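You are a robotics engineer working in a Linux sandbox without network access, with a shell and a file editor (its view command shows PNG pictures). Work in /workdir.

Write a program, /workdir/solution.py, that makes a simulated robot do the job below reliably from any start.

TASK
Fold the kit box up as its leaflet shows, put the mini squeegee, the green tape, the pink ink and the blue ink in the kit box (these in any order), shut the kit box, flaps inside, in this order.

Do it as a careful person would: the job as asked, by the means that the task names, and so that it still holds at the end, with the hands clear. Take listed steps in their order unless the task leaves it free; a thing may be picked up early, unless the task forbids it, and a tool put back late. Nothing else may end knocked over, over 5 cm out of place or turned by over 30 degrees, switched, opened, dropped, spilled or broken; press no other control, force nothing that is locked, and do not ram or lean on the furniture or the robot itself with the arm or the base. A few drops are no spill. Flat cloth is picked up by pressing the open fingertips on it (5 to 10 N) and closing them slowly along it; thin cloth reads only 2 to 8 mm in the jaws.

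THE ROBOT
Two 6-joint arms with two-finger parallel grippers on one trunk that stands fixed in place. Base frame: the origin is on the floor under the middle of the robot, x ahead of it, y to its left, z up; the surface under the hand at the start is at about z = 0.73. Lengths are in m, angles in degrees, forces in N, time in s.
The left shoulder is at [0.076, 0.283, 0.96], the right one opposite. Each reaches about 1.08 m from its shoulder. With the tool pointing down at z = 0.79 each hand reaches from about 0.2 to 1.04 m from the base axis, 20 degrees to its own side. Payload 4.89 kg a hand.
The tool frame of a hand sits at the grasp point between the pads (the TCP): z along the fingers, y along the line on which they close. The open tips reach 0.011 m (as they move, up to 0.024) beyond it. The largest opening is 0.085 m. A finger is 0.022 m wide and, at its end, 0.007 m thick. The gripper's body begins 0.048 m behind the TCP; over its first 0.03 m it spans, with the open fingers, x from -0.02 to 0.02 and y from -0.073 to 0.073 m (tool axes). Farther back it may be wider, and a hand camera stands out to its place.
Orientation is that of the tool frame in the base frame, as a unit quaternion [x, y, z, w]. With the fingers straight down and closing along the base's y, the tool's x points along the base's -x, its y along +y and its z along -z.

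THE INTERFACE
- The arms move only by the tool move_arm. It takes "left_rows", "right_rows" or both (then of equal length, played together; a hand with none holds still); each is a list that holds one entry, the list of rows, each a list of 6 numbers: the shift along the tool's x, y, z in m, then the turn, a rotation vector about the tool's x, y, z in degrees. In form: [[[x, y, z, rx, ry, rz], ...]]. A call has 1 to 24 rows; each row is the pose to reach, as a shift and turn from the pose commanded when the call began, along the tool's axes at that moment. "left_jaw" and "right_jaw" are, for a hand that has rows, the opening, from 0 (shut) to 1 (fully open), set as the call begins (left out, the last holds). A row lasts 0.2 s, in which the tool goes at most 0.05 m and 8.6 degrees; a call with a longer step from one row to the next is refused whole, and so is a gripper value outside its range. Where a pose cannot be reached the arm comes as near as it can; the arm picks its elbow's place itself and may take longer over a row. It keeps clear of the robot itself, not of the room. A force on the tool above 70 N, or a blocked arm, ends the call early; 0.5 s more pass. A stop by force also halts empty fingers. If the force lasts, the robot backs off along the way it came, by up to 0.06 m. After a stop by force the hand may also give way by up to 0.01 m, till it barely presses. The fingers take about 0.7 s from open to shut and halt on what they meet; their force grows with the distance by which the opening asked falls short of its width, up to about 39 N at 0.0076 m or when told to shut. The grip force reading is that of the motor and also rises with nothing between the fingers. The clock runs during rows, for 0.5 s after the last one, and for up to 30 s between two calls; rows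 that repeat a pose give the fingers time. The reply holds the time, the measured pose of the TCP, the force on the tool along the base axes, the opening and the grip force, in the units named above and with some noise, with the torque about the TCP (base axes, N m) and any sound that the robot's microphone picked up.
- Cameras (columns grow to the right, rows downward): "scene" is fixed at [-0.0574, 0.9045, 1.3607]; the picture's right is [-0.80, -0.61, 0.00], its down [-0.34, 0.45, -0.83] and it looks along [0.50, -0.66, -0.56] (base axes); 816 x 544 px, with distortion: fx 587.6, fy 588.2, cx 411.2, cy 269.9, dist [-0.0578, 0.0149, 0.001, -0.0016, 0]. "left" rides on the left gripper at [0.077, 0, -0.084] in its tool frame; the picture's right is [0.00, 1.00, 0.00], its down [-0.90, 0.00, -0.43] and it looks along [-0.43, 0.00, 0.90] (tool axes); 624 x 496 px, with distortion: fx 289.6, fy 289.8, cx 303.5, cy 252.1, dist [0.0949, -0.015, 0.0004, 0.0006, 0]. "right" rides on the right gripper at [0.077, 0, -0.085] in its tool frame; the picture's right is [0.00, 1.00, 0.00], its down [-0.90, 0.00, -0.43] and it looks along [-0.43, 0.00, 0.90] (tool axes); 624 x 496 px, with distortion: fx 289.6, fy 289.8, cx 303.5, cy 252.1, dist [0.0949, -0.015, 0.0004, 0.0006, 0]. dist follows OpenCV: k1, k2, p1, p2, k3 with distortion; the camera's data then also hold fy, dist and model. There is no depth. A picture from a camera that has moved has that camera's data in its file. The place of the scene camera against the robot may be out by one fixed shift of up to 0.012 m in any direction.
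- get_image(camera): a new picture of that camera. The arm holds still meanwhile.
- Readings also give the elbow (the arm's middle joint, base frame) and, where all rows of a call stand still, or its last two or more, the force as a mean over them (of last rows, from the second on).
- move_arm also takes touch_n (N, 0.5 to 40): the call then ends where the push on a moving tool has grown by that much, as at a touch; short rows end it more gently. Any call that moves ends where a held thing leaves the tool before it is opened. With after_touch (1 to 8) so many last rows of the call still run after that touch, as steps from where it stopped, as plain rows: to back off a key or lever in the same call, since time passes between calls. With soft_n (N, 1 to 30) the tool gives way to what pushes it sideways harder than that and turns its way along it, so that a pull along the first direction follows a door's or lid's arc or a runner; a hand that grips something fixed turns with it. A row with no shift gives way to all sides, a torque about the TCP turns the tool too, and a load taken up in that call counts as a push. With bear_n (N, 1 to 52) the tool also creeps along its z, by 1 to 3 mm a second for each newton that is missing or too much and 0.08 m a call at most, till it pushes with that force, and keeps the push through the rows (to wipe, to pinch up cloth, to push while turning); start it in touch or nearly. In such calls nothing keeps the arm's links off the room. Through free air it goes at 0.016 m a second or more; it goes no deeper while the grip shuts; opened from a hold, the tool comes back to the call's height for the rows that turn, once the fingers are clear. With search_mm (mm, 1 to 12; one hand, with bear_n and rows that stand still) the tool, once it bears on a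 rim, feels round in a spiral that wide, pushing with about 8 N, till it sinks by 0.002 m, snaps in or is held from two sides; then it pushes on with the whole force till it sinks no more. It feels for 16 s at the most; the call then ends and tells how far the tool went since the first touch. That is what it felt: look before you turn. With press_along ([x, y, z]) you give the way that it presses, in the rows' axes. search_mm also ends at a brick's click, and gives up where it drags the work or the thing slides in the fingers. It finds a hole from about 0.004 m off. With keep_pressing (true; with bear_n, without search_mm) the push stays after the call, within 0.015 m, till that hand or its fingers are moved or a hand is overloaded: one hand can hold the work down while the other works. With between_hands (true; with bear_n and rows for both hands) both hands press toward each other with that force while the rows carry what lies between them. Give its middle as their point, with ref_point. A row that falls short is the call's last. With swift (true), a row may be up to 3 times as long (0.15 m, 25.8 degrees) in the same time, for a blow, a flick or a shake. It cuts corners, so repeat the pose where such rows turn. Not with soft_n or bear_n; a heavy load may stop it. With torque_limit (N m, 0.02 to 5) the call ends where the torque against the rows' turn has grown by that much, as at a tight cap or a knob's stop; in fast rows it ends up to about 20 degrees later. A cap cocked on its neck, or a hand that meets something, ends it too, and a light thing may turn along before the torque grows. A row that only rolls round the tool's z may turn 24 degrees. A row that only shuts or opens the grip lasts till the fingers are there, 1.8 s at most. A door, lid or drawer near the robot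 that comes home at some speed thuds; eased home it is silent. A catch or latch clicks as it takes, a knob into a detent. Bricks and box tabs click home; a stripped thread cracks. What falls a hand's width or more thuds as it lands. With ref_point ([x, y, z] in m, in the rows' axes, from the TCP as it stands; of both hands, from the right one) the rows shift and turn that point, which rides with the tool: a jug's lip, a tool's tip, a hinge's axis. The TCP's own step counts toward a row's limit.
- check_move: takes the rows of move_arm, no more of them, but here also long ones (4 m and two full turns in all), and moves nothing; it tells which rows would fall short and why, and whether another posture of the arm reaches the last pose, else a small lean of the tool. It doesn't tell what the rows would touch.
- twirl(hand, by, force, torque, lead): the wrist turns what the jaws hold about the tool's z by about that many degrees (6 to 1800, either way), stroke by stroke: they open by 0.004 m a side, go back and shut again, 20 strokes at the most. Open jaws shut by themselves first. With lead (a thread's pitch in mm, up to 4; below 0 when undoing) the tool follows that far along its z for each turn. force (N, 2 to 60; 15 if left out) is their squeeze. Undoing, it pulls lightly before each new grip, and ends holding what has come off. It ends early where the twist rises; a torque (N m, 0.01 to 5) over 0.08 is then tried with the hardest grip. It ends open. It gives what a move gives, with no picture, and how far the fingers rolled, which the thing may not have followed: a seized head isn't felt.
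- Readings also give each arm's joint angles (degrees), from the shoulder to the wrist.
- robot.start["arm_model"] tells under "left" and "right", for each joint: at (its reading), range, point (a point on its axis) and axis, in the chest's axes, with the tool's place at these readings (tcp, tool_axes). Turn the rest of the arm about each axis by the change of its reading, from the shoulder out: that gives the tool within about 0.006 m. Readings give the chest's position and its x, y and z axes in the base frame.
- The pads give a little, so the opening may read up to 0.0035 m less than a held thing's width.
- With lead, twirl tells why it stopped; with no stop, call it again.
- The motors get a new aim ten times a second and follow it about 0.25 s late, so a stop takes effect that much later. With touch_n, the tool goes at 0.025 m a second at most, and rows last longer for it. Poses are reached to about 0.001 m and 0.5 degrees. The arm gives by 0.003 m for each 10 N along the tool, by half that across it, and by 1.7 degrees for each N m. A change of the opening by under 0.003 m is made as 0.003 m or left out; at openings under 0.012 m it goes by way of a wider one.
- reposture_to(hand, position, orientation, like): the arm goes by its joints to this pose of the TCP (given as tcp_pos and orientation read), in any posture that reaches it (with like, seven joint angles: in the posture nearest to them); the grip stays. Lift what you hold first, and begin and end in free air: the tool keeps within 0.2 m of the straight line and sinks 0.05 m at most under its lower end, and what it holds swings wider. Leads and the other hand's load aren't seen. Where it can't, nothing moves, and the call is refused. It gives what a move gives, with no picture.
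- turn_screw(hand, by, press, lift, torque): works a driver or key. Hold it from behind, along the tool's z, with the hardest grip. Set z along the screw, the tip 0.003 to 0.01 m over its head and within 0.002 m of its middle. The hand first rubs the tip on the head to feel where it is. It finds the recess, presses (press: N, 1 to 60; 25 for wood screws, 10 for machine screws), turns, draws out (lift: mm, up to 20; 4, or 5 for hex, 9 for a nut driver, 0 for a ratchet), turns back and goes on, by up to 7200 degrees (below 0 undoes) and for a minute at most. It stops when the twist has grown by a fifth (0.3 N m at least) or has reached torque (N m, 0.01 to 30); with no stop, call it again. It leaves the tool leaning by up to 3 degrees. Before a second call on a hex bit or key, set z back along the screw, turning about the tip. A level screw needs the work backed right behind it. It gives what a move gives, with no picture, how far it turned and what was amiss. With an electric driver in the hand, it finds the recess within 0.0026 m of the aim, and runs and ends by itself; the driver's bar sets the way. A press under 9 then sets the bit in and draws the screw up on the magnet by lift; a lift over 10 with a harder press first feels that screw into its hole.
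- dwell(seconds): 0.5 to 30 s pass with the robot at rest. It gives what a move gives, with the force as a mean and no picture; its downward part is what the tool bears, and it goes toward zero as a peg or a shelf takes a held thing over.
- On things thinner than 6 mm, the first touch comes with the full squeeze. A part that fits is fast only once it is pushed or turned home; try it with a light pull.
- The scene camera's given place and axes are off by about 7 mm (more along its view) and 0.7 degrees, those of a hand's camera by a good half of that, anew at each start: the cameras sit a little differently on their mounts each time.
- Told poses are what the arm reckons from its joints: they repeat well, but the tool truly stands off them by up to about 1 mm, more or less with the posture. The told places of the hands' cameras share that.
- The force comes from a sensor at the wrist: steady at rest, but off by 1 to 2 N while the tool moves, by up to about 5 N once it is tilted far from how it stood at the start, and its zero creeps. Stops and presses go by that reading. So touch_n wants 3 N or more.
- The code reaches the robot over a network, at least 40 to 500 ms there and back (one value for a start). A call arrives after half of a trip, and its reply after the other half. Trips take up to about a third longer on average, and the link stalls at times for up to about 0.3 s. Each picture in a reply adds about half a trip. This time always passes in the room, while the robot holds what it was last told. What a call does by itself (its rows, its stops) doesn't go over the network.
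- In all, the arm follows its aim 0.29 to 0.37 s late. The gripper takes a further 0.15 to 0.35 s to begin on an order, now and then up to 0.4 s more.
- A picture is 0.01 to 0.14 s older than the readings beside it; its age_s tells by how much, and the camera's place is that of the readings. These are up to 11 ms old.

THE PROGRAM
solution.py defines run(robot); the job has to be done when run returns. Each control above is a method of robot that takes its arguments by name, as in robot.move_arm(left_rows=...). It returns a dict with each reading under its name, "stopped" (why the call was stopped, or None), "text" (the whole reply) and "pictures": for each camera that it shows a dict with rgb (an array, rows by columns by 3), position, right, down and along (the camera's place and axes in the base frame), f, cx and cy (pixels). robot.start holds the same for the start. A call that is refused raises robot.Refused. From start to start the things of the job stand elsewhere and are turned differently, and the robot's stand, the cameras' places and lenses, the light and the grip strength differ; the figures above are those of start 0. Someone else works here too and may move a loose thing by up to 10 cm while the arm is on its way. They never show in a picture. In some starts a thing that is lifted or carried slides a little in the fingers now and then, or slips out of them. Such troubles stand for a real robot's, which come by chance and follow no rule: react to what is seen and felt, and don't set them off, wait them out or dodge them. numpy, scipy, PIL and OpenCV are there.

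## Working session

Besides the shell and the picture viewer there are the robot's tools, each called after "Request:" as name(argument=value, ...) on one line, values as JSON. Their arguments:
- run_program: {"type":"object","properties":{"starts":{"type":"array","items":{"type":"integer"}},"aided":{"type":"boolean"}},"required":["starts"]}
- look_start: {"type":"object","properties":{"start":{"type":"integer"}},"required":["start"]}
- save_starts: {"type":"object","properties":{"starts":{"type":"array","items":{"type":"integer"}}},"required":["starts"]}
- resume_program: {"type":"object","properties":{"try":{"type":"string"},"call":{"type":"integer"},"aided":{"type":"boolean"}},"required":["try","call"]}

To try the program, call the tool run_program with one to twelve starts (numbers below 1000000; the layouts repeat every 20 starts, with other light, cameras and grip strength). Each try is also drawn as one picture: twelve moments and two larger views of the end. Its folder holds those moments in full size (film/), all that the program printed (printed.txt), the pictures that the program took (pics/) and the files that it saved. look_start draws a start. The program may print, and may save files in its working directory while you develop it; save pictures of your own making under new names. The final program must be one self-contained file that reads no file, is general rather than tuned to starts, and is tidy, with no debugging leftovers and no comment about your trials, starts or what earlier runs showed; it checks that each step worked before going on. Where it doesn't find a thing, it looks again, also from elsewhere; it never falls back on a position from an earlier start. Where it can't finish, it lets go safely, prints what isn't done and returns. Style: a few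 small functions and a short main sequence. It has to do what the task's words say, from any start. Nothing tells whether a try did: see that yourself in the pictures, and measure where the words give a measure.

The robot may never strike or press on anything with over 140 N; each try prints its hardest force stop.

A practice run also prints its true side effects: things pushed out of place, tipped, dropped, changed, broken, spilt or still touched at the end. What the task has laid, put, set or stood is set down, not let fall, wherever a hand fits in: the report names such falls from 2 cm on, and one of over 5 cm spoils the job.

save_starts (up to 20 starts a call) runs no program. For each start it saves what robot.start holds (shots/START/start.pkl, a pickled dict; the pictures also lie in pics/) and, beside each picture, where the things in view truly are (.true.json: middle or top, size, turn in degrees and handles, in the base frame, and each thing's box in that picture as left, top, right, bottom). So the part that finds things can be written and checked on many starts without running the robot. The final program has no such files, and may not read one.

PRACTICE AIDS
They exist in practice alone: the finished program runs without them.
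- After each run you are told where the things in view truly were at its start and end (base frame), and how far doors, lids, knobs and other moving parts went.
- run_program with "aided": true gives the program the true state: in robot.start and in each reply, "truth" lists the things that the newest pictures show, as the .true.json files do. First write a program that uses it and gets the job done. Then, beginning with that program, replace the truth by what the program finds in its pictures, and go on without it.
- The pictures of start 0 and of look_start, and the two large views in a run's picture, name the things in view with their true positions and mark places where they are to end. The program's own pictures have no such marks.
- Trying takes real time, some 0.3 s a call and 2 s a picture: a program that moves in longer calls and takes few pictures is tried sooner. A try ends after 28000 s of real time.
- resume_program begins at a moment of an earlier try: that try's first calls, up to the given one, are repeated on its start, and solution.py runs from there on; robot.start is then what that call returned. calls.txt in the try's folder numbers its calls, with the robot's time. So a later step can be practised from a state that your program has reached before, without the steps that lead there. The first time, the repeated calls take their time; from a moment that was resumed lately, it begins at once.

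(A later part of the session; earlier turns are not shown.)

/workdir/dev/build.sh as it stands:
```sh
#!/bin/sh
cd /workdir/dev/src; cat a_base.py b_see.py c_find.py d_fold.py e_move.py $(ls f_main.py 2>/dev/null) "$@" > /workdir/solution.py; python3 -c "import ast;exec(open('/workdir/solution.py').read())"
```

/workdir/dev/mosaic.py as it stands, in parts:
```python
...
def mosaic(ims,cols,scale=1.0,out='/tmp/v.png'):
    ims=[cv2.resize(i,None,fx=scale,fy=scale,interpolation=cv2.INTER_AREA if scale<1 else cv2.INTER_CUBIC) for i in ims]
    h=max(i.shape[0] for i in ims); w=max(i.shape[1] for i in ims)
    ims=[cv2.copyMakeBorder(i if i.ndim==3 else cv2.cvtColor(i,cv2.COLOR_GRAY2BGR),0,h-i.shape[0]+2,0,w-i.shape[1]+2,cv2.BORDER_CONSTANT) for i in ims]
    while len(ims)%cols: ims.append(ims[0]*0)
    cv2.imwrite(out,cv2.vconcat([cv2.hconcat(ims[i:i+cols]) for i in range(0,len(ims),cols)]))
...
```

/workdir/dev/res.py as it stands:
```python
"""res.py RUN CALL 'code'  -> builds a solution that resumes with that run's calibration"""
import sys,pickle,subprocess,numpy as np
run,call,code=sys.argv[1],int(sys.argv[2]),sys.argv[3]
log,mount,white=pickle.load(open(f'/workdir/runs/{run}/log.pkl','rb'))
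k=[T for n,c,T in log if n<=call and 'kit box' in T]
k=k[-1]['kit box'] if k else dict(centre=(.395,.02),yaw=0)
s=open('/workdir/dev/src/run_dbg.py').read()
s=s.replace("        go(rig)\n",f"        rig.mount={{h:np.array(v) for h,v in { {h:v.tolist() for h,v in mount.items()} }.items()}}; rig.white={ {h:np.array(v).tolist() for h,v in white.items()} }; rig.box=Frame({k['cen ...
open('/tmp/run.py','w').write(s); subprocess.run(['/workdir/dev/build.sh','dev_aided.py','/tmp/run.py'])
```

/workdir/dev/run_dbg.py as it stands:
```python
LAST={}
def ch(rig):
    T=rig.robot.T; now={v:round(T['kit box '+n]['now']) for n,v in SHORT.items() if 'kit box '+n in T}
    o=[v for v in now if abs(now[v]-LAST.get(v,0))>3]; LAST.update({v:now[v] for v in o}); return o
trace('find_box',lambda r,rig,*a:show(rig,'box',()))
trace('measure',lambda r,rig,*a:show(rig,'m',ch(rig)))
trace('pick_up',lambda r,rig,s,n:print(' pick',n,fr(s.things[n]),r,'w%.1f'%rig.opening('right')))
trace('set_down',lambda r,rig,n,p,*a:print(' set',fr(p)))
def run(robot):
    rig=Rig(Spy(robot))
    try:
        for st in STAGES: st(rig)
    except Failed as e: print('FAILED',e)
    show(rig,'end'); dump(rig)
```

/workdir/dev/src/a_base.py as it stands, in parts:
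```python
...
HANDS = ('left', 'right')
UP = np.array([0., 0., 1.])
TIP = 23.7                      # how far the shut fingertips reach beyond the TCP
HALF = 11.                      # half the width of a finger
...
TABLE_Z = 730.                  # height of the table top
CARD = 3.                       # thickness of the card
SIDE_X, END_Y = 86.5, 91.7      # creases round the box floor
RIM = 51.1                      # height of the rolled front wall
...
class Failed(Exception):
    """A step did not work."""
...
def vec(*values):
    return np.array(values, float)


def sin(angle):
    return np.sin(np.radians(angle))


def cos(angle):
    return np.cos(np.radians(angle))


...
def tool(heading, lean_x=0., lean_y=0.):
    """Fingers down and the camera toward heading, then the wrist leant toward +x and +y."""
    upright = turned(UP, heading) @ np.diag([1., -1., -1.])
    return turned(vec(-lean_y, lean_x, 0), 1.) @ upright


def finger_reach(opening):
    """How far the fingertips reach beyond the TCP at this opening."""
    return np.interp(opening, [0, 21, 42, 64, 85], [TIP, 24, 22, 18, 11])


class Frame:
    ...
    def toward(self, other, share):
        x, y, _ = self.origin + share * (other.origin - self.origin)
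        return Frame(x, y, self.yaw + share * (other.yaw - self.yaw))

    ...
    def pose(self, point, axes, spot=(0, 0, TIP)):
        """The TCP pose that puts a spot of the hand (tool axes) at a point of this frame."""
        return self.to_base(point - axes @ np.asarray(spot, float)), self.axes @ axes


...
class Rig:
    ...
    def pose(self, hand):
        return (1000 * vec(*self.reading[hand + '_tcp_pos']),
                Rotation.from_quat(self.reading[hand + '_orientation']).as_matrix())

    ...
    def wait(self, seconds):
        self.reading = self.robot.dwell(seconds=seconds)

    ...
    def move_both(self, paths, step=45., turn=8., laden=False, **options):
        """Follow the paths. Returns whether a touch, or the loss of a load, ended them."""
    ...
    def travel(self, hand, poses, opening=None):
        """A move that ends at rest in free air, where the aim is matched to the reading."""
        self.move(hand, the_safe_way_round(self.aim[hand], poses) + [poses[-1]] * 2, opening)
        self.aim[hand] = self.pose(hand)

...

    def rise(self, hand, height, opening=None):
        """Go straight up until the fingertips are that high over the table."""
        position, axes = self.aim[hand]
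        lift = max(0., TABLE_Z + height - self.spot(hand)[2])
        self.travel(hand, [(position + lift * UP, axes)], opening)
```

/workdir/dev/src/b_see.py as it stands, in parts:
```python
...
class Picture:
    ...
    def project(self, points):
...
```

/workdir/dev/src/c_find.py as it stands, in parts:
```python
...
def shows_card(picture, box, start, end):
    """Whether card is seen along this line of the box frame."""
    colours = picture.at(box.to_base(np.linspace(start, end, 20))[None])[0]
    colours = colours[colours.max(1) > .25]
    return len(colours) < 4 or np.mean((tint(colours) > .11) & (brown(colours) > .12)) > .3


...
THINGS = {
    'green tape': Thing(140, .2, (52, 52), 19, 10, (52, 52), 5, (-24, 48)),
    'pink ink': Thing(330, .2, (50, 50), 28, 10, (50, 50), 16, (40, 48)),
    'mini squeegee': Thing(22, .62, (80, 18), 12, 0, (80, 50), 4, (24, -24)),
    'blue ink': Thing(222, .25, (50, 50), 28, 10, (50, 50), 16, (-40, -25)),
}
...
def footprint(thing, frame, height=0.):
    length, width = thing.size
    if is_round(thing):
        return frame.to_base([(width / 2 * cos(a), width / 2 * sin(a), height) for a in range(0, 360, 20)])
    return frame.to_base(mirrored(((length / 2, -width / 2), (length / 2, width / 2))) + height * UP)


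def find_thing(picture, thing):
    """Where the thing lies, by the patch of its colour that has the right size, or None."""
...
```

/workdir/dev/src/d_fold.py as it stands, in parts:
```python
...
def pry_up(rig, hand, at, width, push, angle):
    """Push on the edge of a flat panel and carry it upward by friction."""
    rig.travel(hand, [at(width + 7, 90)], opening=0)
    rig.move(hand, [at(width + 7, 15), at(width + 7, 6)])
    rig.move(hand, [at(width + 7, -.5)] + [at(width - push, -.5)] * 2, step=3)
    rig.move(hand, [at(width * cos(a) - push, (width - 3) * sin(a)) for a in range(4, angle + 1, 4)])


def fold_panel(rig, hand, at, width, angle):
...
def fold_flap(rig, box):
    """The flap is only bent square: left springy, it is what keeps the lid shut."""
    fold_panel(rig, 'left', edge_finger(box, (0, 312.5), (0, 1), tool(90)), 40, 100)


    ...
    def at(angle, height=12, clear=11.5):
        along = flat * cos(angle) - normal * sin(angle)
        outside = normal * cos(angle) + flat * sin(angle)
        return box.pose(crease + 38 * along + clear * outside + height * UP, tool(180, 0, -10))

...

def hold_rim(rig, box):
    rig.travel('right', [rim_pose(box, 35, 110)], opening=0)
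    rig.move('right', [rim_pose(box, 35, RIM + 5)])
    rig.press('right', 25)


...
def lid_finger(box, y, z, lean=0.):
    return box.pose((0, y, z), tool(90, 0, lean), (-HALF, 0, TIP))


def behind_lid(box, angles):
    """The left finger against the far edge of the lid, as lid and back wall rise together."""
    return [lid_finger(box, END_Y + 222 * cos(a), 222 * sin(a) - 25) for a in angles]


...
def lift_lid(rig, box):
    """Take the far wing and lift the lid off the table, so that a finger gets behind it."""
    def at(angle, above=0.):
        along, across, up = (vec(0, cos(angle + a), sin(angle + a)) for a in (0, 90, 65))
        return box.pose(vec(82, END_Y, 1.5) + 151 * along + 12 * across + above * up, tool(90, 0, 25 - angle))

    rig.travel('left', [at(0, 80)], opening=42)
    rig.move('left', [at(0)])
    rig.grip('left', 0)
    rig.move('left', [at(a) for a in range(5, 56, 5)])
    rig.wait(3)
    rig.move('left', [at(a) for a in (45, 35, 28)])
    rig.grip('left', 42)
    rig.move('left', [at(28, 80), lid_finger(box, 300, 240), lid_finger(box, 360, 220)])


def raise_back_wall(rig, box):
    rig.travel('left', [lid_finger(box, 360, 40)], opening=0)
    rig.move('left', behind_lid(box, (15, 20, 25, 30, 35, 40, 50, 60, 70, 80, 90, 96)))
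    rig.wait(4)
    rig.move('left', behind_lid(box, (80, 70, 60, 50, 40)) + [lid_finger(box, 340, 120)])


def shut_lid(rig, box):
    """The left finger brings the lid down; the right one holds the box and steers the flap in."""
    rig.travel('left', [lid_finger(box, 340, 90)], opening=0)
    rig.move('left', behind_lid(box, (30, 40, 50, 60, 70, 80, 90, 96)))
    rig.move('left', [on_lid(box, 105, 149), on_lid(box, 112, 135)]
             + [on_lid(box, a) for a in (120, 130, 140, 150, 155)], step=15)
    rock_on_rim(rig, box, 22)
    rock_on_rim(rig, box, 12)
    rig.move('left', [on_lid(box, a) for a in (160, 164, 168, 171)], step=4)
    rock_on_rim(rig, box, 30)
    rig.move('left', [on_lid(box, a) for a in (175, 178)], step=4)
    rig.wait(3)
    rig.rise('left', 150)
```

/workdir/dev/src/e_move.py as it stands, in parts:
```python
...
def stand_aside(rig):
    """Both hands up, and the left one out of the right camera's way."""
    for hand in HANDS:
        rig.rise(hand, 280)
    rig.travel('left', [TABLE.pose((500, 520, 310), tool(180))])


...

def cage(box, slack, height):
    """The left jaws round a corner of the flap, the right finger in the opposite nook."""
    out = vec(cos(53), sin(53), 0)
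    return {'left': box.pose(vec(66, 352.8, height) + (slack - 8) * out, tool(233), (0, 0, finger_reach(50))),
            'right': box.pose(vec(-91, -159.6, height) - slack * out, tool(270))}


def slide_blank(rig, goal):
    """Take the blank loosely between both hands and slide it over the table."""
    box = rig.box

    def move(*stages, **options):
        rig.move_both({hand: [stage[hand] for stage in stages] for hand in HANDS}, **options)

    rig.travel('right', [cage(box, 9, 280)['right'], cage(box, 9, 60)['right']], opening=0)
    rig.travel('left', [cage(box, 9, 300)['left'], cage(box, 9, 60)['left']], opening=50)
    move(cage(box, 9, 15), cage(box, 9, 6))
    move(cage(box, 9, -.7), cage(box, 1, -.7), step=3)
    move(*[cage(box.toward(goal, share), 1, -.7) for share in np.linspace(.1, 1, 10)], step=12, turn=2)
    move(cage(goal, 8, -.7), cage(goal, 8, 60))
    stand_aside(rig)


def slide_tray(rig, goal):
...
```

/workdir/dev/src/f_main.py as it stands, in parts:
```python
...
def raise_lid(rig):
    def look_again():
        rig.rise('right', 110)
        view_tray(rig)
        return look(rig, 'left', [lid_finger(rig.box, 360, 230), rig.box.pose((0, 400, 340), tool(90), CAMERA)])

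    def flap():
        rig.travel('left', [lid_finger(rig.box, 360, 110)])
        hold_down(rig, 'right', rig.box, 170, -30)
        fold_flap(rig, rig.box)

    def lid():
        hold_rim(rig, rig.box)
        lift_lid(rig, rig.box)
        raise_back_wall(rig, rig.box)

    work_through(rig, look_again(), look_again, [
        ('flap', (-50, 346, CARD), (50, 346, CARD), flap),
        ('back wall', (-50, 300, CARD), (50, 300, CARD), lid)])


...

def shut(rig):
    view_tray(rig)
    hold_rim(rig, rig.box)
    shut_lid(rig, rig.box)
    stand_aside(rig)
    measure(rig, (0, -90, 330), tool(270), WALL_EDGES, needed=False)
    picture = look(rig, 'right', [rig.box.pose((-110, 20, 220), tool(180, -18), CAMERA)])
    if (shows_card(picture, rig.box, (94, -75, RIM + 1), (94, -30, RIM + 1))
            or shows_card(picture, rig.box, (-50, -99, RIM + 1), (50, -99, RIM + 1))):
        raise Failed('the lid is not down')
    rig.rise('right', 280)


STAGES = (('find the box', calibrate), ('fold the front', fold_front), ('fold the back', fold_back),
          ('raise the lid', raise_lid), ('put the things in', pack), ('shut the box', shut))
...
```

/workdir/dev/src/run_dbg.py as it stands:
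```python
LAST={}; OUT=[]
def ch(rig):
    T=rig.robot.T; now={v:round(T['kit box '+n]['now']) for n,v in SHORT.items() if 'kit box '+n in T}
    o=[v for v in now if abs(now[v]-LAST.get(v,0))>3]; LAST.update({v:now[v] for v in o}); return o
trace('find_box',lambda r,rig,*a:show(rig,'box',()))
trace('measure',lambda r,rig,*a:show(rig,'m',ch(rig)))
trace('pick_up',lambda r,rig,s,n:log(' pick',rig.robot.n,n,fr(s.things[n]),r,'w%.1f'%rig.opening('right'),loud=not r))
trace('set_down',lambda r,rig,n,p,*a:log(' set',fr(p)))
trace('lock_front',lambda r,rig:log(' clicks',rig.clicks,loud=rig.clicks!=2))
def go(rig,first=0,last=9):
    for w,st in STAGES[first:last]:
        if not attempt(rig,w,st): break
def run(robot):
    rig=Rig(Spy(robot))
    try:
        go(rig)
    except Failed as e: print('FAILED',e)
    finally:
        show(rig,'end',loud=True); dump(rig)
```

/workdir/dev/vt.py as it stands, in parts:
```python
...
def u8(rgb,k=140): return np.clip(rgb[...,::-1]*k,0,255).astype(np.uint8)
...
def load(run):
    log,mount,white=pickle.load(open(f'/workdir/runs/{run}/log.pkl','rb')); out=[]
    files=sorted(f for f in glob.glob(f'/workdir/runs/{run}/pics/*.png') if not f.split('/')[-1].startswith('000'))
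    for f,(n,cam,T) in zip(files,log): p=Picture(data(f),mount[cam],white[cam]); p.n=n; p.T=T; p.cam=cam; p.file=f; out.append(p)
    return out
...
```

Request:
resume_program(try="052_start25", call=55, aided=true)

```text
start 25: the program ran to its end; ended at 179 s after 66 calls; force stops 0; side effects: kit is still touched; picture: runs/061_start25/film.png
truly, at the start (base frame, m): kit box middle [0.399, 0.189, 0.731], turned 13.0 degrees; mini squeegee middle [0.629, -0.044, 0.739], turned 59.0 degrees; kit box inside top [0.398, 0.191, 0.733], turned 13.0 degrees; green tape middle [0.413, -0.08, 0.739], turned -153.0 degrees; pink ink middle [0.545, -0.213, 0.744], turned 178.0 degrees; blue ink middle [0.408, -0.182, 0.744], turned -2.0 degrees; letter i block middle [0.555, -0.3, 0.742], turned -110.0 degrees; letter p block middle [0.445, -0.305, 0.742], turned -78.0 degrees; type leaflet middle [0.764, -0.56, 0.863], turned -90.0 degrees; box leaflet middle [0.784, 0.273, 0.863], turned -103.0 degrees; kit box right side middle [0.507, 0.214, 0.731], turned to 0.0 degrees (shut 90.0, open 0.0); kit box right front ear middle [0.533, 0.1, 0.731], turned to -0.0 degrees (shut 90.0, open 0.0); kit box right back ear middle [0.48, 0.327, 0.731], turned to 0.0 degrees (shut 90.0, open 0.0); kit box front wall middle [0.425, 0.077, 0.731], turned to -0.0 degrees (shut 90.0, open 0.0); kit box wall top middle [0.431, 0.05, 0.731], turned to -0.0 degrees (shut 90.0, open 0.0); kit box inner wall middle [0.437, 0.024, 0.731], turned to 0.0 degrees (shut 90.0, open 0.0)
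truly, at the end (base frame, m): kit box middle [0.388, 0.161, 0.731], turned 1.0 degrees; mini squeegee middle [0.629, -0.044, 0.739], turned 59.0 degrees; kit box inside top [0.388, 0.162, 0.733], turned 1.0 degrees; green tape middle [0.477, -0.141, 0.739], turned -153.0 degrees; pink ink middle [0.545, -0.213, 0.744], turned 178.0 degrees; blue ink middle [0.408, -0.182, 0.744], turned -2.0 degrees; kit box right side middle [0.499, 0.163, 0.732], turned to 0.2 degrees (shut 90.0, open 0.0); kit box back wall middle [0.386, 0.276, 0.731], turned to 0.1 degrees (shut 90.0, open 0.0); kit box left side middle [0.278, 0.159, 0.732], turned to 0.1 degrees (shut 90.0, open 0.0); kit box right front ear middle [0.501, 0.045, 0.732], turned to -0.0 degrees (shut 90.0, open 0.0); kit box front wall middle [0.391, 0.045, 0.732], turned to 0.0 degrees (shut 90.0, open 0.0); kit box right back ear middle [0.497, 0.278, 0.732], turned to 0.1 degrees (shut 90.0, open 0.0); kit box wall top middle [0.391, 0.018, 0.732], turned to -0.0 degrees (shut 90.0, open 0.0); kit box left front ear middle [0.28, 0.041, 0.732], turned to 0.2 degrees (shut 90.0, open 0.0); kit box inner wall middle [0.392, -0.009, 0.732], turned to -0.0 degrees (shut 90.0, open 0.0); kit box lid middle [0.384, 0.387, 0.732], turned to -0.1 degrees (shut 90.0, open 0.0)
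truly, parts that move: kit box right side turns from 90 (shut) to 0 (open) degrees: 0 at the start, 0 to 9.5 on the way, 0.2 at the end; kit box right front ear turns from 90 (shut) to 0 (open) degrees: -0 at the start, -0 to -0 on the way, -0 at the end; kit box right back ear turns from 90 (shut) to 0 (open) degrees: 0 at the start, 0 to 0.1 on the way, 0.1 at the end; kit box front wall turns from 90 (shut) to 0 (open) degrees: -0 at the start, -0 to -0 on the way, 0 at the end; kit box wall top turns from 90 (shut) to 0 (open) degrees: -0 at the start, -0 to -0 on the way, -0 at the end; kit box inner wall turns from 90 (shut) to 0 (open) degrees: 0 at the start, 0 to 0 on the way, -0 at the end; kit box back wall turns from 90 (shut) to 0 (open) degrees: 0.1 at the start, 0.1 to 0.1 on the way, 0.1 at the end; kit box left side turns from 90 (shut) to 0 (open) degrees: 0.1 at the start, 0.1 to 0.1 on the way, 0.1 at the end
table 0 0.4 1.6024257673778948
table -1 0.6 0.6024257673778948
table -2 3.0 0.21829055180774048
table -3 5.1 0.2024257673779175
1.6 9 4 [1.9 1.7] [137.8   3.2] [2.1 0.1] [137.1   6.6] 0.1 0.1
1 9 4 [18.2  0.3] [144.7   4.2] [ 1.7 -0.6] [137.1   6.6] 0.6 0.6
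0.3 9 4 [17.2 -0.6] [144.7   3.1] [16.7 -1.2] [143.9   8.1] 9.1 0.1
-0.5 9 4 [18.8  0.7] [144.6   1.6] [19.  -1.4] [143.9   8. ] 9.2 0.2
-0.5 9 4 [18.9  0.9] [144.7   1.7] [16.4 -1. ] [143.7   8.1] 9.5 0.2
-0.5 9 4 [18.  0.] [144.7   1.8] [17.  -1.3] [143.8   7.5] 8.7 0.2
-1.5 9 4 [19.1  0.4] [144.7   0.6] [17.9 -1.9] [143.9   7.6] 8.6 0.3
-1.5 9 4 [18.3  0.2] [144.6   0.5] [17.8 -0.8] [143.7   7.8] 9.1 0.3
1 9 4 [17.2 -0.1] [144.3   3.5] [ 1.7 -0.5] [137.    6.6] 0.6 0.6
-0.5 9 4 [18.8 -0.3] [144.5   1.7] [17.1 -0.6] [143.6   7.3] 9.0 0.2
#121 end F19 [389,161,1.2] err(1.0,0.0)
```

```bash
cd /workdir/dev; python3 res.py 052_start24 300 "
box=rig.box=Frame(398,19,-.2)
def p(a):
    rig.robot.get_image(camera='scene'); T=rig.robot.T; print(a,box.to_local(rig.spot('left'))[1:],rig.force('left'),box.to_local(rig.spot('right'))[1:],rig.force('right'),T['kit box back wall']['now'],T['kit box lid']['now'],T['kit box']['centre'])
p(0)
try:
  for a in (15, 20, 25, 30, 35, 40, 50, 60, 70, 80, 90, 96): rig.move('left', behind_lid(box, (a,))); p(a)
except Failed: p('F')
"
```

```text
(no output)
```

Request:
resume_program(try="052_start24", call=300, aided=true)

```text
start 24: the program ran to its end; ended at 633 s after 25 calls; force stops 0; side effects: kit front is still touched; kit roll is still touched; kit lid is still touched; picture: runs/062_start24/film.png
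truly, at the start (base frame, m): kit box middle [0.348, 0.256, 0.731], turned -15.0 degrees; mini squeegee middle [0.532, -0.14, 0.739], turned 151.0 degrees; kit box inside top [0.348, 0.257, 0.733], turned -15.0 degrees; green tape middle [0.368, -0.152, 0.739], turned -158.0 degrees; pink ink middle [0.325, -0.046, 0.744], turned -28.0 degrees; blue ink middle [0.443, -0.026, 0.744], turned 99.0 degrees; box leaflet middle [0.673, 0.261, 0.863], turned -93.0 degrees; kit box right back ear middle [0.483, 0.339, 0.731], turned to 0.0 degrees (shut 90.0, open 0.0); kit box right lid wing middle [0.503, 0.452, 0.731], turned to 0.0 degrees (shut 90.0, open 0.0); kit box right side middle [0.455, 0.228, 0.731], turned to 0.0 degrees (shut 90.0, open 0.0); letter i block middle [0.505, -0.3, 0.742], turned -110.0 degrees; kit box back wall middle [0.377, 0.368, 0.731], turned to -0.0 degrees (shut 90.0, open 0.0); letter p block middle [0.395, -0.305, 0.742], turned -78.0 degrees; kit box lid middle [0.405, 0.474, 0.731], turned to 0.0 degrees (shut 90.0, open 0.0); kit box right front ear middle [0.425, 0.114, 0.731], turned to -0.0 degrees (shut 90.0, open 0.0); kit box lid flap middle [0.431, 0.577, 0.731], turned to 0.0 degrees (shut 90.0, open 0.0)
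truly, at the end (base frame, m): kit box middle [0.399, 0.022, 0.731], turned 0.0 degrees; mini squeegee middle [0.529, -0.158, 0.739], turned -90.0 degrees; green tape middle [0.368, -0.152, 0.739], turned -158.0 degrees; pink ink middle [0.285, -0.139, 0.744], turned -28.0 degrees; blue ink middle [0.446, -0.185, 0.744], turned 99.0 degrees; kit box wall top middle [0.398, -0.066, 0.78], turned to 86.7 degrees (shut 90.0, open 0.0); kit box lid flap middle [0.399, 0.063, 0.958], turned to 55.5 degrees (shut 90.0, open 0.0); kit box front wall middle [0.398, -0.07, 0.756], turned to 90.5 degrees (shut 90.0, open 0.0); kit box inner wall middle [0.398, -0.063, 0.756], turned to 92.5 degrees (shut 90.0, open 0.0); kit box right front ear middle [0.456, -0.067, 0.756], turned to 90.9 degrees (shut 90.0, open 0.0); kit box lid middle [0.399, 0.097, 0.865], turned to 10.2 degrees (shut 90.0, open 0.0); kit box left lid wing middle [0.318, 0.078, 0.864], turned to 93.4 degrees (shut 90.0, open 0.0); kit box right lid wing middle [0.481, 0.077, 0.864], turned to 90.0 degrees (shut 90.0, open 0.0); kit box right side middle [0.486, 0.021, 0.756], turned to 89.9 degrees (shut 90.0, open 0.0); kit box left side middle [0.313, 0.022, 0.756], turned to 91.0 degrees (shut 90.0, open 0.0); kit box back wall middle [0.4, 0.113, 0.756], turned to 90.4 degrees (shut 90.0, open 0.0)
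truly, parts that move: kit box right back ear turns from 90 (shut) to 0 (open) degrees: 0 at the start, -13.3 to 163.2 on the way, 94.8 at the end; kit box right lid wing turns from 90 (shut) to 0 (open) degrees: 0 at the start, 0 to 159.4 on the way, 90 at the end; kit box right side turns from 90 (shut) to 0 (open) degrees: 0 at the start, 0 to 140.9 on the way, 89.9 at the end; kit box back wall turns from 90 (shut) to 0 (open) degrees: -0 at the start, -1.9 to 90.4 on the way, 90.4 at the end; kit box lid turns from 90 (shut) to 0 (open) degrees: 0 at the start, -1.5 to 10.6 on the way, 10.2 at the end; kit box right front ear turns from 90 (shut) to 0 (open) degrees: -0 at the start, -13.4 to 158.4 on the way, 90.9 at the end; kit box lid flap turns from 90 (shut) to 0 (open) degrees: 0 at the start, 0 to 97.4 on the way, 55.5 at the end; kit box left lid wing turns from 90 (shut) to 0 (open) degrees: 0 at the start, 0 to 159.4 on the way, 93.4 at the end
0 [371.3  39.7] [ 0.6 -0.1  0.9] [-87.9  50.3] [-3.8 -4.5 24.8] 16.0 -1.5 [0.399, 0.022, 0.731]
15 [320.6  33.9] [-0.2 16.   4.7] [-88.2  50.2] [-3.2 -6.7 24.7] 15.0 -1.5 [0.399, 0.022, 0.731]
20 [314.8  52.6] [-0.1 17.2  6.3] [-88.6  50. ] [-3.8 -7.7 25.1] 20.1 -1.5 [0.399, 0.021, 0.731]
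25 [307.1  71.3] [ 0.4 16.6  7.5] [-88.7  50. ] [-3.9 -7.8 25.2] 22.4 2.3 [0.399, 0.021, 0.731]
30 [296.1  87.4] [0.9 7.5 5. ] [-88.9  50. ] [-3.  -7.6 24.1] 25.5 6.4 [0.399, 0.021, 0.731]
35 [284.4 102.6] [0.3 2.6 2. ] [-88.9  49.9] [-3.6 -8.  24.8] 31.9 5.3 [0.399, 0.021, 0.731]
40 [272.2 118. ] [-0.1  0.9  0.4] [-88.9  49.9] [-3.7 -7.6 24.9] 36.7 5.7 [0.399, 0.021, 0.731]
50 [244.4 145.1] [0.6 1.6 0.8] [-88.9  49.9] [-3.9 -8.4 25. ] 36.7 7.9 [0.399, 0.021, 0.731]
60 [213.2 167.2] [0.4 1.1 1. ] [-88.9  49.9] [-3.8 -7.7 24.8] 36.7 10.2 [0.399, 0.021, 0.731]
70 [178.8 183.7] [0.5 0.6 0.5] [-88.8  49.8] [-3.8 -7.6 25.2] 36.7 10.5 [0.399, 0.021, 0.731]
80 [140.6 193.7] [0.1 0.8 0.8] [-88.8  49.8] [-3.6 -7.4 24.7] 36.7 10.6 [0.399, 0.021, 0.731]
90 [101.8 197.2] [-0.2  1.1  0.2] [-88.8  49.8] [-3.5 -7.4 24.7] 36.7 10.3 [0.399, 0.021, 0.731]
96 [ 79.  195.7] [0.3 1.  1.1] [-88.7  49.8] [-3.8 -7.2 24.9] 36.7 10.2 [0.399, 0.022, 0.731]
#325 end F18 [398,19,-0.2] err(-1.0,-3.0) LS91 RS90 LFE90 RFE91 RBE95 FW90 WT87 IW92 BW37 LID10 LW93 RW90 FL56
```

```bash
cd /workdir/dev; grep -B2 -A6 'False' ../runs/052_start29/log.txt | cut -c1-140; grep -A5 'False' ../runs/052_start24/log.txt | cut -c1-140; sed -n 281,290p ../runs/052_start29/calls.txt | tr '\n' ';'; sed -n 53,62p ../runs/052_start24/calls.txt | tr '\n' ';'; python3 - <<'E'
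import sys; sys.path.insert(0,'/workdir/dev')
from vt import *
ims=[]
for run,lo,hi in (('052_start29',281,289),('052_start24',53,61)):
  for p in load(run):
    if lo<=p.n<=hi:
        th=THINGS['mini squeegee']; f=find_thing(p,th); t=p.T['mini squeegee']; print(run,p.n,f and (f.origin,f.yaw),t['centre'],t['yaw'])
        im=u8(p.rgb)
        if f: cv2.polylines(im,[np.int32(p.project(footprint(th,f,5)))],1,(0,0,255))
        ims.append(im)
mosaic(ims,2,.8)
E
```

```text
 set (437,72,270)
#279 m F1 [397,25,-0.3] err(-1.3,-0.4) 
 pick 289 mini squeegee (583,-180,35) False w66.4
#291 m F1 [397,25,-0.4] err(-1.1,-0.0) 
 pick 299 mini squeegee (596,-275,31) True w50.0
 set (421,1,270)
#306 m F1 [397,25,-0.3] err(-1.2,-0.2) 
 pick 314 blue ink (435,-332,90) True w50.0
 set (357,0,270)
 pick 61 mini squeegee (531,-140,151) False w66.4
#65 box F1 [348,256,-14.6] err(-0.5,-0.1) 
 pick 72 mini squeegee (440,-116,151) True w50.0
 set (530,-160,270)
#81 box F1 [348,256,-14.6] err(-0.4,-0.0) 
#94 box F4 [384,162,-0.3] err(0.4,0.7) 
281 572.9 s get_image;282 573.6 s check_move;283 576.7 s move_arm;284 576.8 s get_image;285 578.4 s move_arm;286 580.5 s move_arm;287 582.6 s move_arm;288 584.7 s move_arm;289 586.4 s move_arm;290 589.1 s move_arm;53 90.2 s check_move;54 90.3 s check_move;55 93.9 s move_arm;56 94.1 s get_image;57 95.8 s move_arm;58 97.8 s move_arm;59 99.8 s move_arm;60 102.0 s move_arm;61 103.8 s move_arm;62 106.6 s move_arm;052_start29 281 (array([ 583.38, -179.66,  730.  ]), np.float64(34.69516756436673)) [0.585, -0.179, 0.739] -146.0
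052_start29 284 (array([ 583.88, -179.31,  730.  ]), np.float64(33.690067525979785)) [0.585, -0.179, 0.739] -146.0
052_start24 56 (array([ 530.8 , -140.21,  730.  ]), np.float64(151.3895510393129)) [0.532, -0.14, 0.739] 151.0
```

View /tmp/v.png

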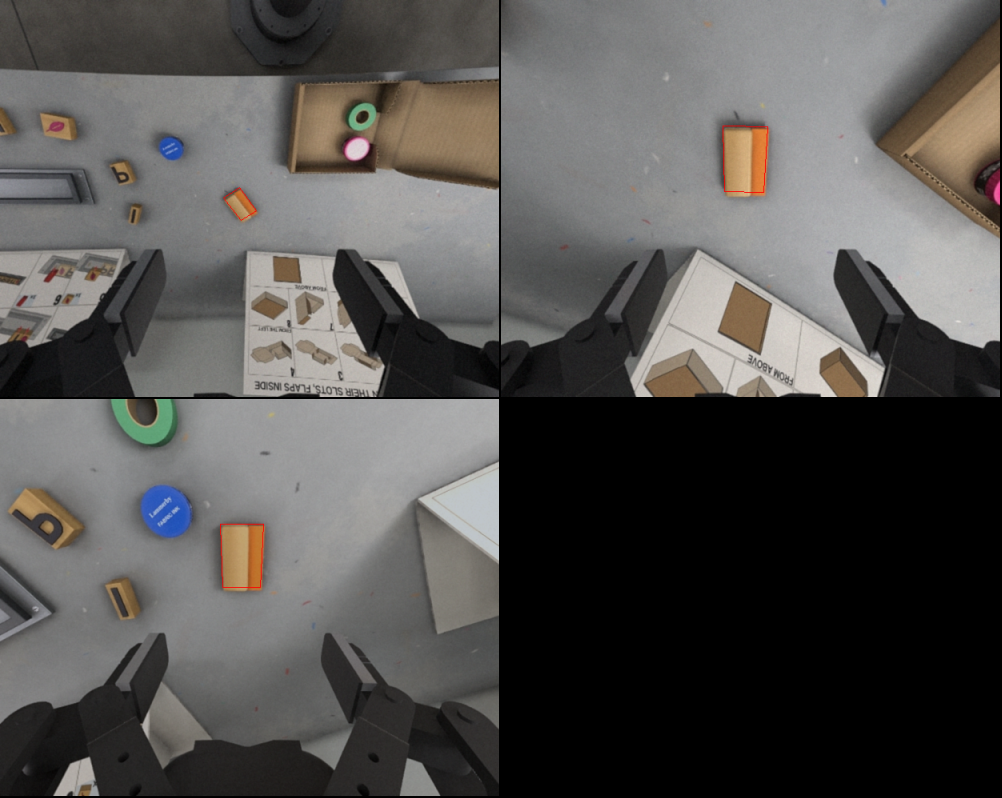

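```bash
cd /workdir/dev/src; python3 - <<'E'
def sub(f,a,b,n=1):
    s=open(f).read(); assert s.count(a)>=1,(f,a); open(f,'w').write(s.replace(a,b) if n==0 else s.replace(a,b,n))
sub('a_base.py','''    def rise(self, hand''','''    def feel_table(self, hand, pose):
        """Come down to a pose that should just touch the table. Returns how much higher that is."""
        position, axes = pose
        self.move(hand, [(position + height * UP, axes) for height in (15, 5, 5)])
        free = self.pose(hand)[0][2]
        self.move(hand, [(position - 3.5 * UP, axes)] * 2, step=3)
        return self.pose(hand)[0][2] - free + 5

    def rise(self, hand''')
sub('d_fold.py','''    """Push on the edge of a flat panel and carry it upward by friction."""
    rig.travel(hand, [at(width + 7, 90)], opening=0)
    rig.move(hand, [at(width + 7, 15), at(width + 7, 6)])
    rig.move(hand, [at(width + 7, -.5)] + [at(width - push, -.5)] * 2, step=3)
    rig.move(hand, [at(width * cos(a) - push, (width - 3) * sin(a)) for a in range(4, angle + 1, 4)])
''','''    """Push on the edge of a flat panel and carry it upward by friction."""
    rig.travel(hand, [at(width + 5, 90)], opening=0)
    low = rig.feel_table(hand, at(width + 5, 0)) + .3
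    rig.move(hand, [at(width + 5, low)] * 2 + [at(width - push, low)] * 2, step=3)
    rig.move(hand, [at(width * cos(a) - push, low + (width - 3) * sin(a))
                    for a in range(4, angle + 1, 4)])
''')
sub('d_fold.py','''    """The left finger against the far edge of the lid, as lid and back wall rise together."""
    return [lid_finger(box, END_Y + 222 * cos(a), 222 * sin(a) - 25) for a in angles]
''','''    """The left finger under the far edge of the lid, as lid and back wall rise together."""
    return [box.pose((0, END_Y + 222 * cos(a), 222 * sin(a)), tool(90, 0, np.clip(55 - a, 0, 35)),
                     (-HALF, 0, TIP - 25)) for a in angles]


def get_behind_lid(rig, box, angle):
    position, axes = behind_lid(box, [angle])[0]
    position = position + box.axes @ (0, 45, 0)
    rig.travel('left', [(vec(*position[:2], TABLE_Z + 260), tool(90)), (position, axes)], opening=0)
''')
sub('d_fold.py','''    rig.travel('left', [lid_finger(box, 360, 40)], opening=0)
    rig.move('left', behind_lid(box, (15, 20, 25, 30, 35, 40, 50, 60, 70, 80, 90, 96)))
    rig.wait(4)
    rig.move('left', behind_lid(box, (80, 70, 60, 50, 40)) + [lid_finger(box, 340, 120)])
''','''    get_behind_lid(rig, box, 12)
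    rig.move('left', behind_lid(box, (12, 16, 20, 25, 30, 35, 40, 50, 60, 70, 80, 90, 96)), step=25)
    rig.wait(4)
    rig.move('left', behind_lid(box, (80, 70, 60, 50, 40, 30)) + [lid_finger(box, 350, 120)])
''')
sub('d_fold.py','''    rig.travel('left', [lid_finger(box, 340, 90)], opening=0)
    rig.move('left', behind_lid(box, (30, 40, 50, 60, 70, 80, 90, 96)))
''','''    get_behind_lid(rig, box, 20)
    rig.move('left', behind_lid(box, (20, 30, 40, 50, 60, 70, 80, 90, 96)))
''')
sub('e_move.py','''    def move(*stages, **options):
        rig.move_both({hand: [stage[hand] for stage in stages] for hand in HANDS}, **options)

    rig.travel('right', [cage(box, 9, 280)['right'], cage(box, 9, 60)['right']], opening=0)
    rig.travel('left', [cage(box, 9, 300)['left'], cage(box, 9, 60)['left']], opening=50)
    move(cage(box, 9, 15), cage(box, 9, 6))
    move(cage(box, 9, -.7), cage(box, 1, -.7), step=3)
    move(*[cage(box.toward(goal, share), 1, -.7) for share in np.linspace(.1, 1, 10)], step=12, turn=2)
    move(cage(goal, 8, -.7), cage(goal, 8, 60))
    stand_aside(rig)
''','''    def move(*stages, **options):
        return rig.move_both({hand: [cage(hand, frame, slack, low[hand]) for frame, slack in stages]
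                              for hand in HANDS}, **options)

    for hand, opening in (('right', 0), ('left', 50)):
        rig.travel(hand, [cage(hand, box, 9, 290), cage(hand, box, 9, 60)], opening)
        low[hand] = rig.feel_table(hand, cage(hand, box, 9, 0)) + 1.1
    move((box, 9), (box, 9), (box, 1), step=3)
    if not move(*[(box.toward(goal, share), 1) for share in np.linspace(.1, 1, 10)], step=12, turn=2, touch_n=25):
        move((goal, 8), step=4)
    stand_aside(rig)
''')
sub('e_move.py',"""    box = rig.box

    def move""","""    box, low = rig.box, {}

    def move""")
sub('e_move.py','''def cage(box, slack, height):
    """The left jaws round a corner of the flap, the right finger in the opposite nook."""
    out = vec(cos(53), sin(53), 0)
    return {'left': box.pose(vec(66, 352.8, height) + (slack - 8) * out, tool(233), (0, 0, finger_reach(50))),
            'right': box.pose(vec(-91, -159.6, height) - slack * out, tool(270))}
''','''def cage(hand, box, slack, height):
    """The left jaws round a corner of the flap, the right finger in the opposite nook."""
    out = vec(cos(53), sin(53), 0)
    if hand == 'right':
        return box.pose(vec(-91, -159.6, height) - slack * out, tool(270))
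    return box.pose(vec(66, 352.8, height) + (slack - 8) * out, tool(233), (0, 0, finger_reach(50)))
''')
sub('f_main.py','''    def lid():
        hold_rim(rig, rig.box)
        lift_lid(rig, rig.box)
        raise_back_wall(rig, rig.box)

''','''
''')
sub('f_main.py','''        ('back wall', (-50, 300, CARD), (50, 300, CARD), lid)])''','''        ('lid', (-50, 296, CARD), (50, 296, CARD), lambda: lift_lid(rig, rig.box)),
        ('back wall', (-50, 250, CARD), (50, 250, CARD), lambda: raise_back_wall(rig, rig.box))])''')
sub('f_main.py',"fold_flap(rig, rig.box)\n\n\n","fold_flap(rig, rig.box)\n\n")
sub('d_fold.py','''    rig.travel('left', [at(0, 80)], opening=42)''','''    hold_rim(rig, box)
    rig.travel('left', [at(0, 80)], opening=42)''')
sub('d_fold.py','''    get_behind_lid(rig, box, 12)''','''    hold_rim(rig, box)
    get_behind_lid(rig, box, 12)''')
sub('d_fold.py','''    get_behind_lid(rig, box, 20)''','''    hold_rim(rig, box)
    get_behind_lid(rig, box, 20)''')
sub('f_main.py','''    hold_rim(rig, rig.box)
    shut_lid''','''    shut_lid''')
sub('f_main.py','''    if (shows_card(picture, rig.box, (94, -75, RIM + 1), (94, -30, RIM + 1))
            or shows_card(picture, rig.box, (-50, -99, RIM + 1), (50, -99, RIM + 1))):
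        raise Failed('the lid is not down')
    rig.rise('right', 280)
''','''    rig.rise('right', 280)
    if any(shows_card(picture, rig.box, *line) for line in CLEAR_OF_A_SHUT_BOX):
        raise Failed('the lid is not down')
''')
sub('f_main.py','''def shut(rig):''','''CLEAR_OF_A_SHUT_BOX = (((94, -75, RIM + 1), (94, -30, RIM + 1)), ((-50, -99, RIM + 1), (50, -99, RIM + 1)),
                       ((-70, 135, 0), (0, 135, 0)))


def shut(rig):''')
E
cd ..; ./build.sh dev_aided.py run_dbg.py; sed -n '/^def raise_lid/,/^def place_in/p' src/f_main.py
```

```text
def raise_lid(rig):
    def look_again():
        rig.rise('right', 110)
        view_tray(rig)
        return look(rig, 'left', [lid_finger(rig.box, 360, 230), rig.box.pose((0, 400, 340), tool(90), CAMERA)])

    def flap():
        rig.travel('left', [lid_finger(rig.box, 360, 110)])
        hold_down(rig, 'right', rig.box, 170, -30)
        fold_flap(rig, rig.box)

    work_through(rig, look_again(), look_again, [
        ('flap', (-50, 346, CARD), (50, 346, CARD), flap),
        ('lid', (-50, 296, CARD), (50, 296, CARD), lambda: lift_lid(rig, rig.box)),
        ('back wall', (-50, 250, CARD), (50, 250, CARD), lambda: raise_back_wall(rig, rig.box))])


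def place_in(box, name):
```

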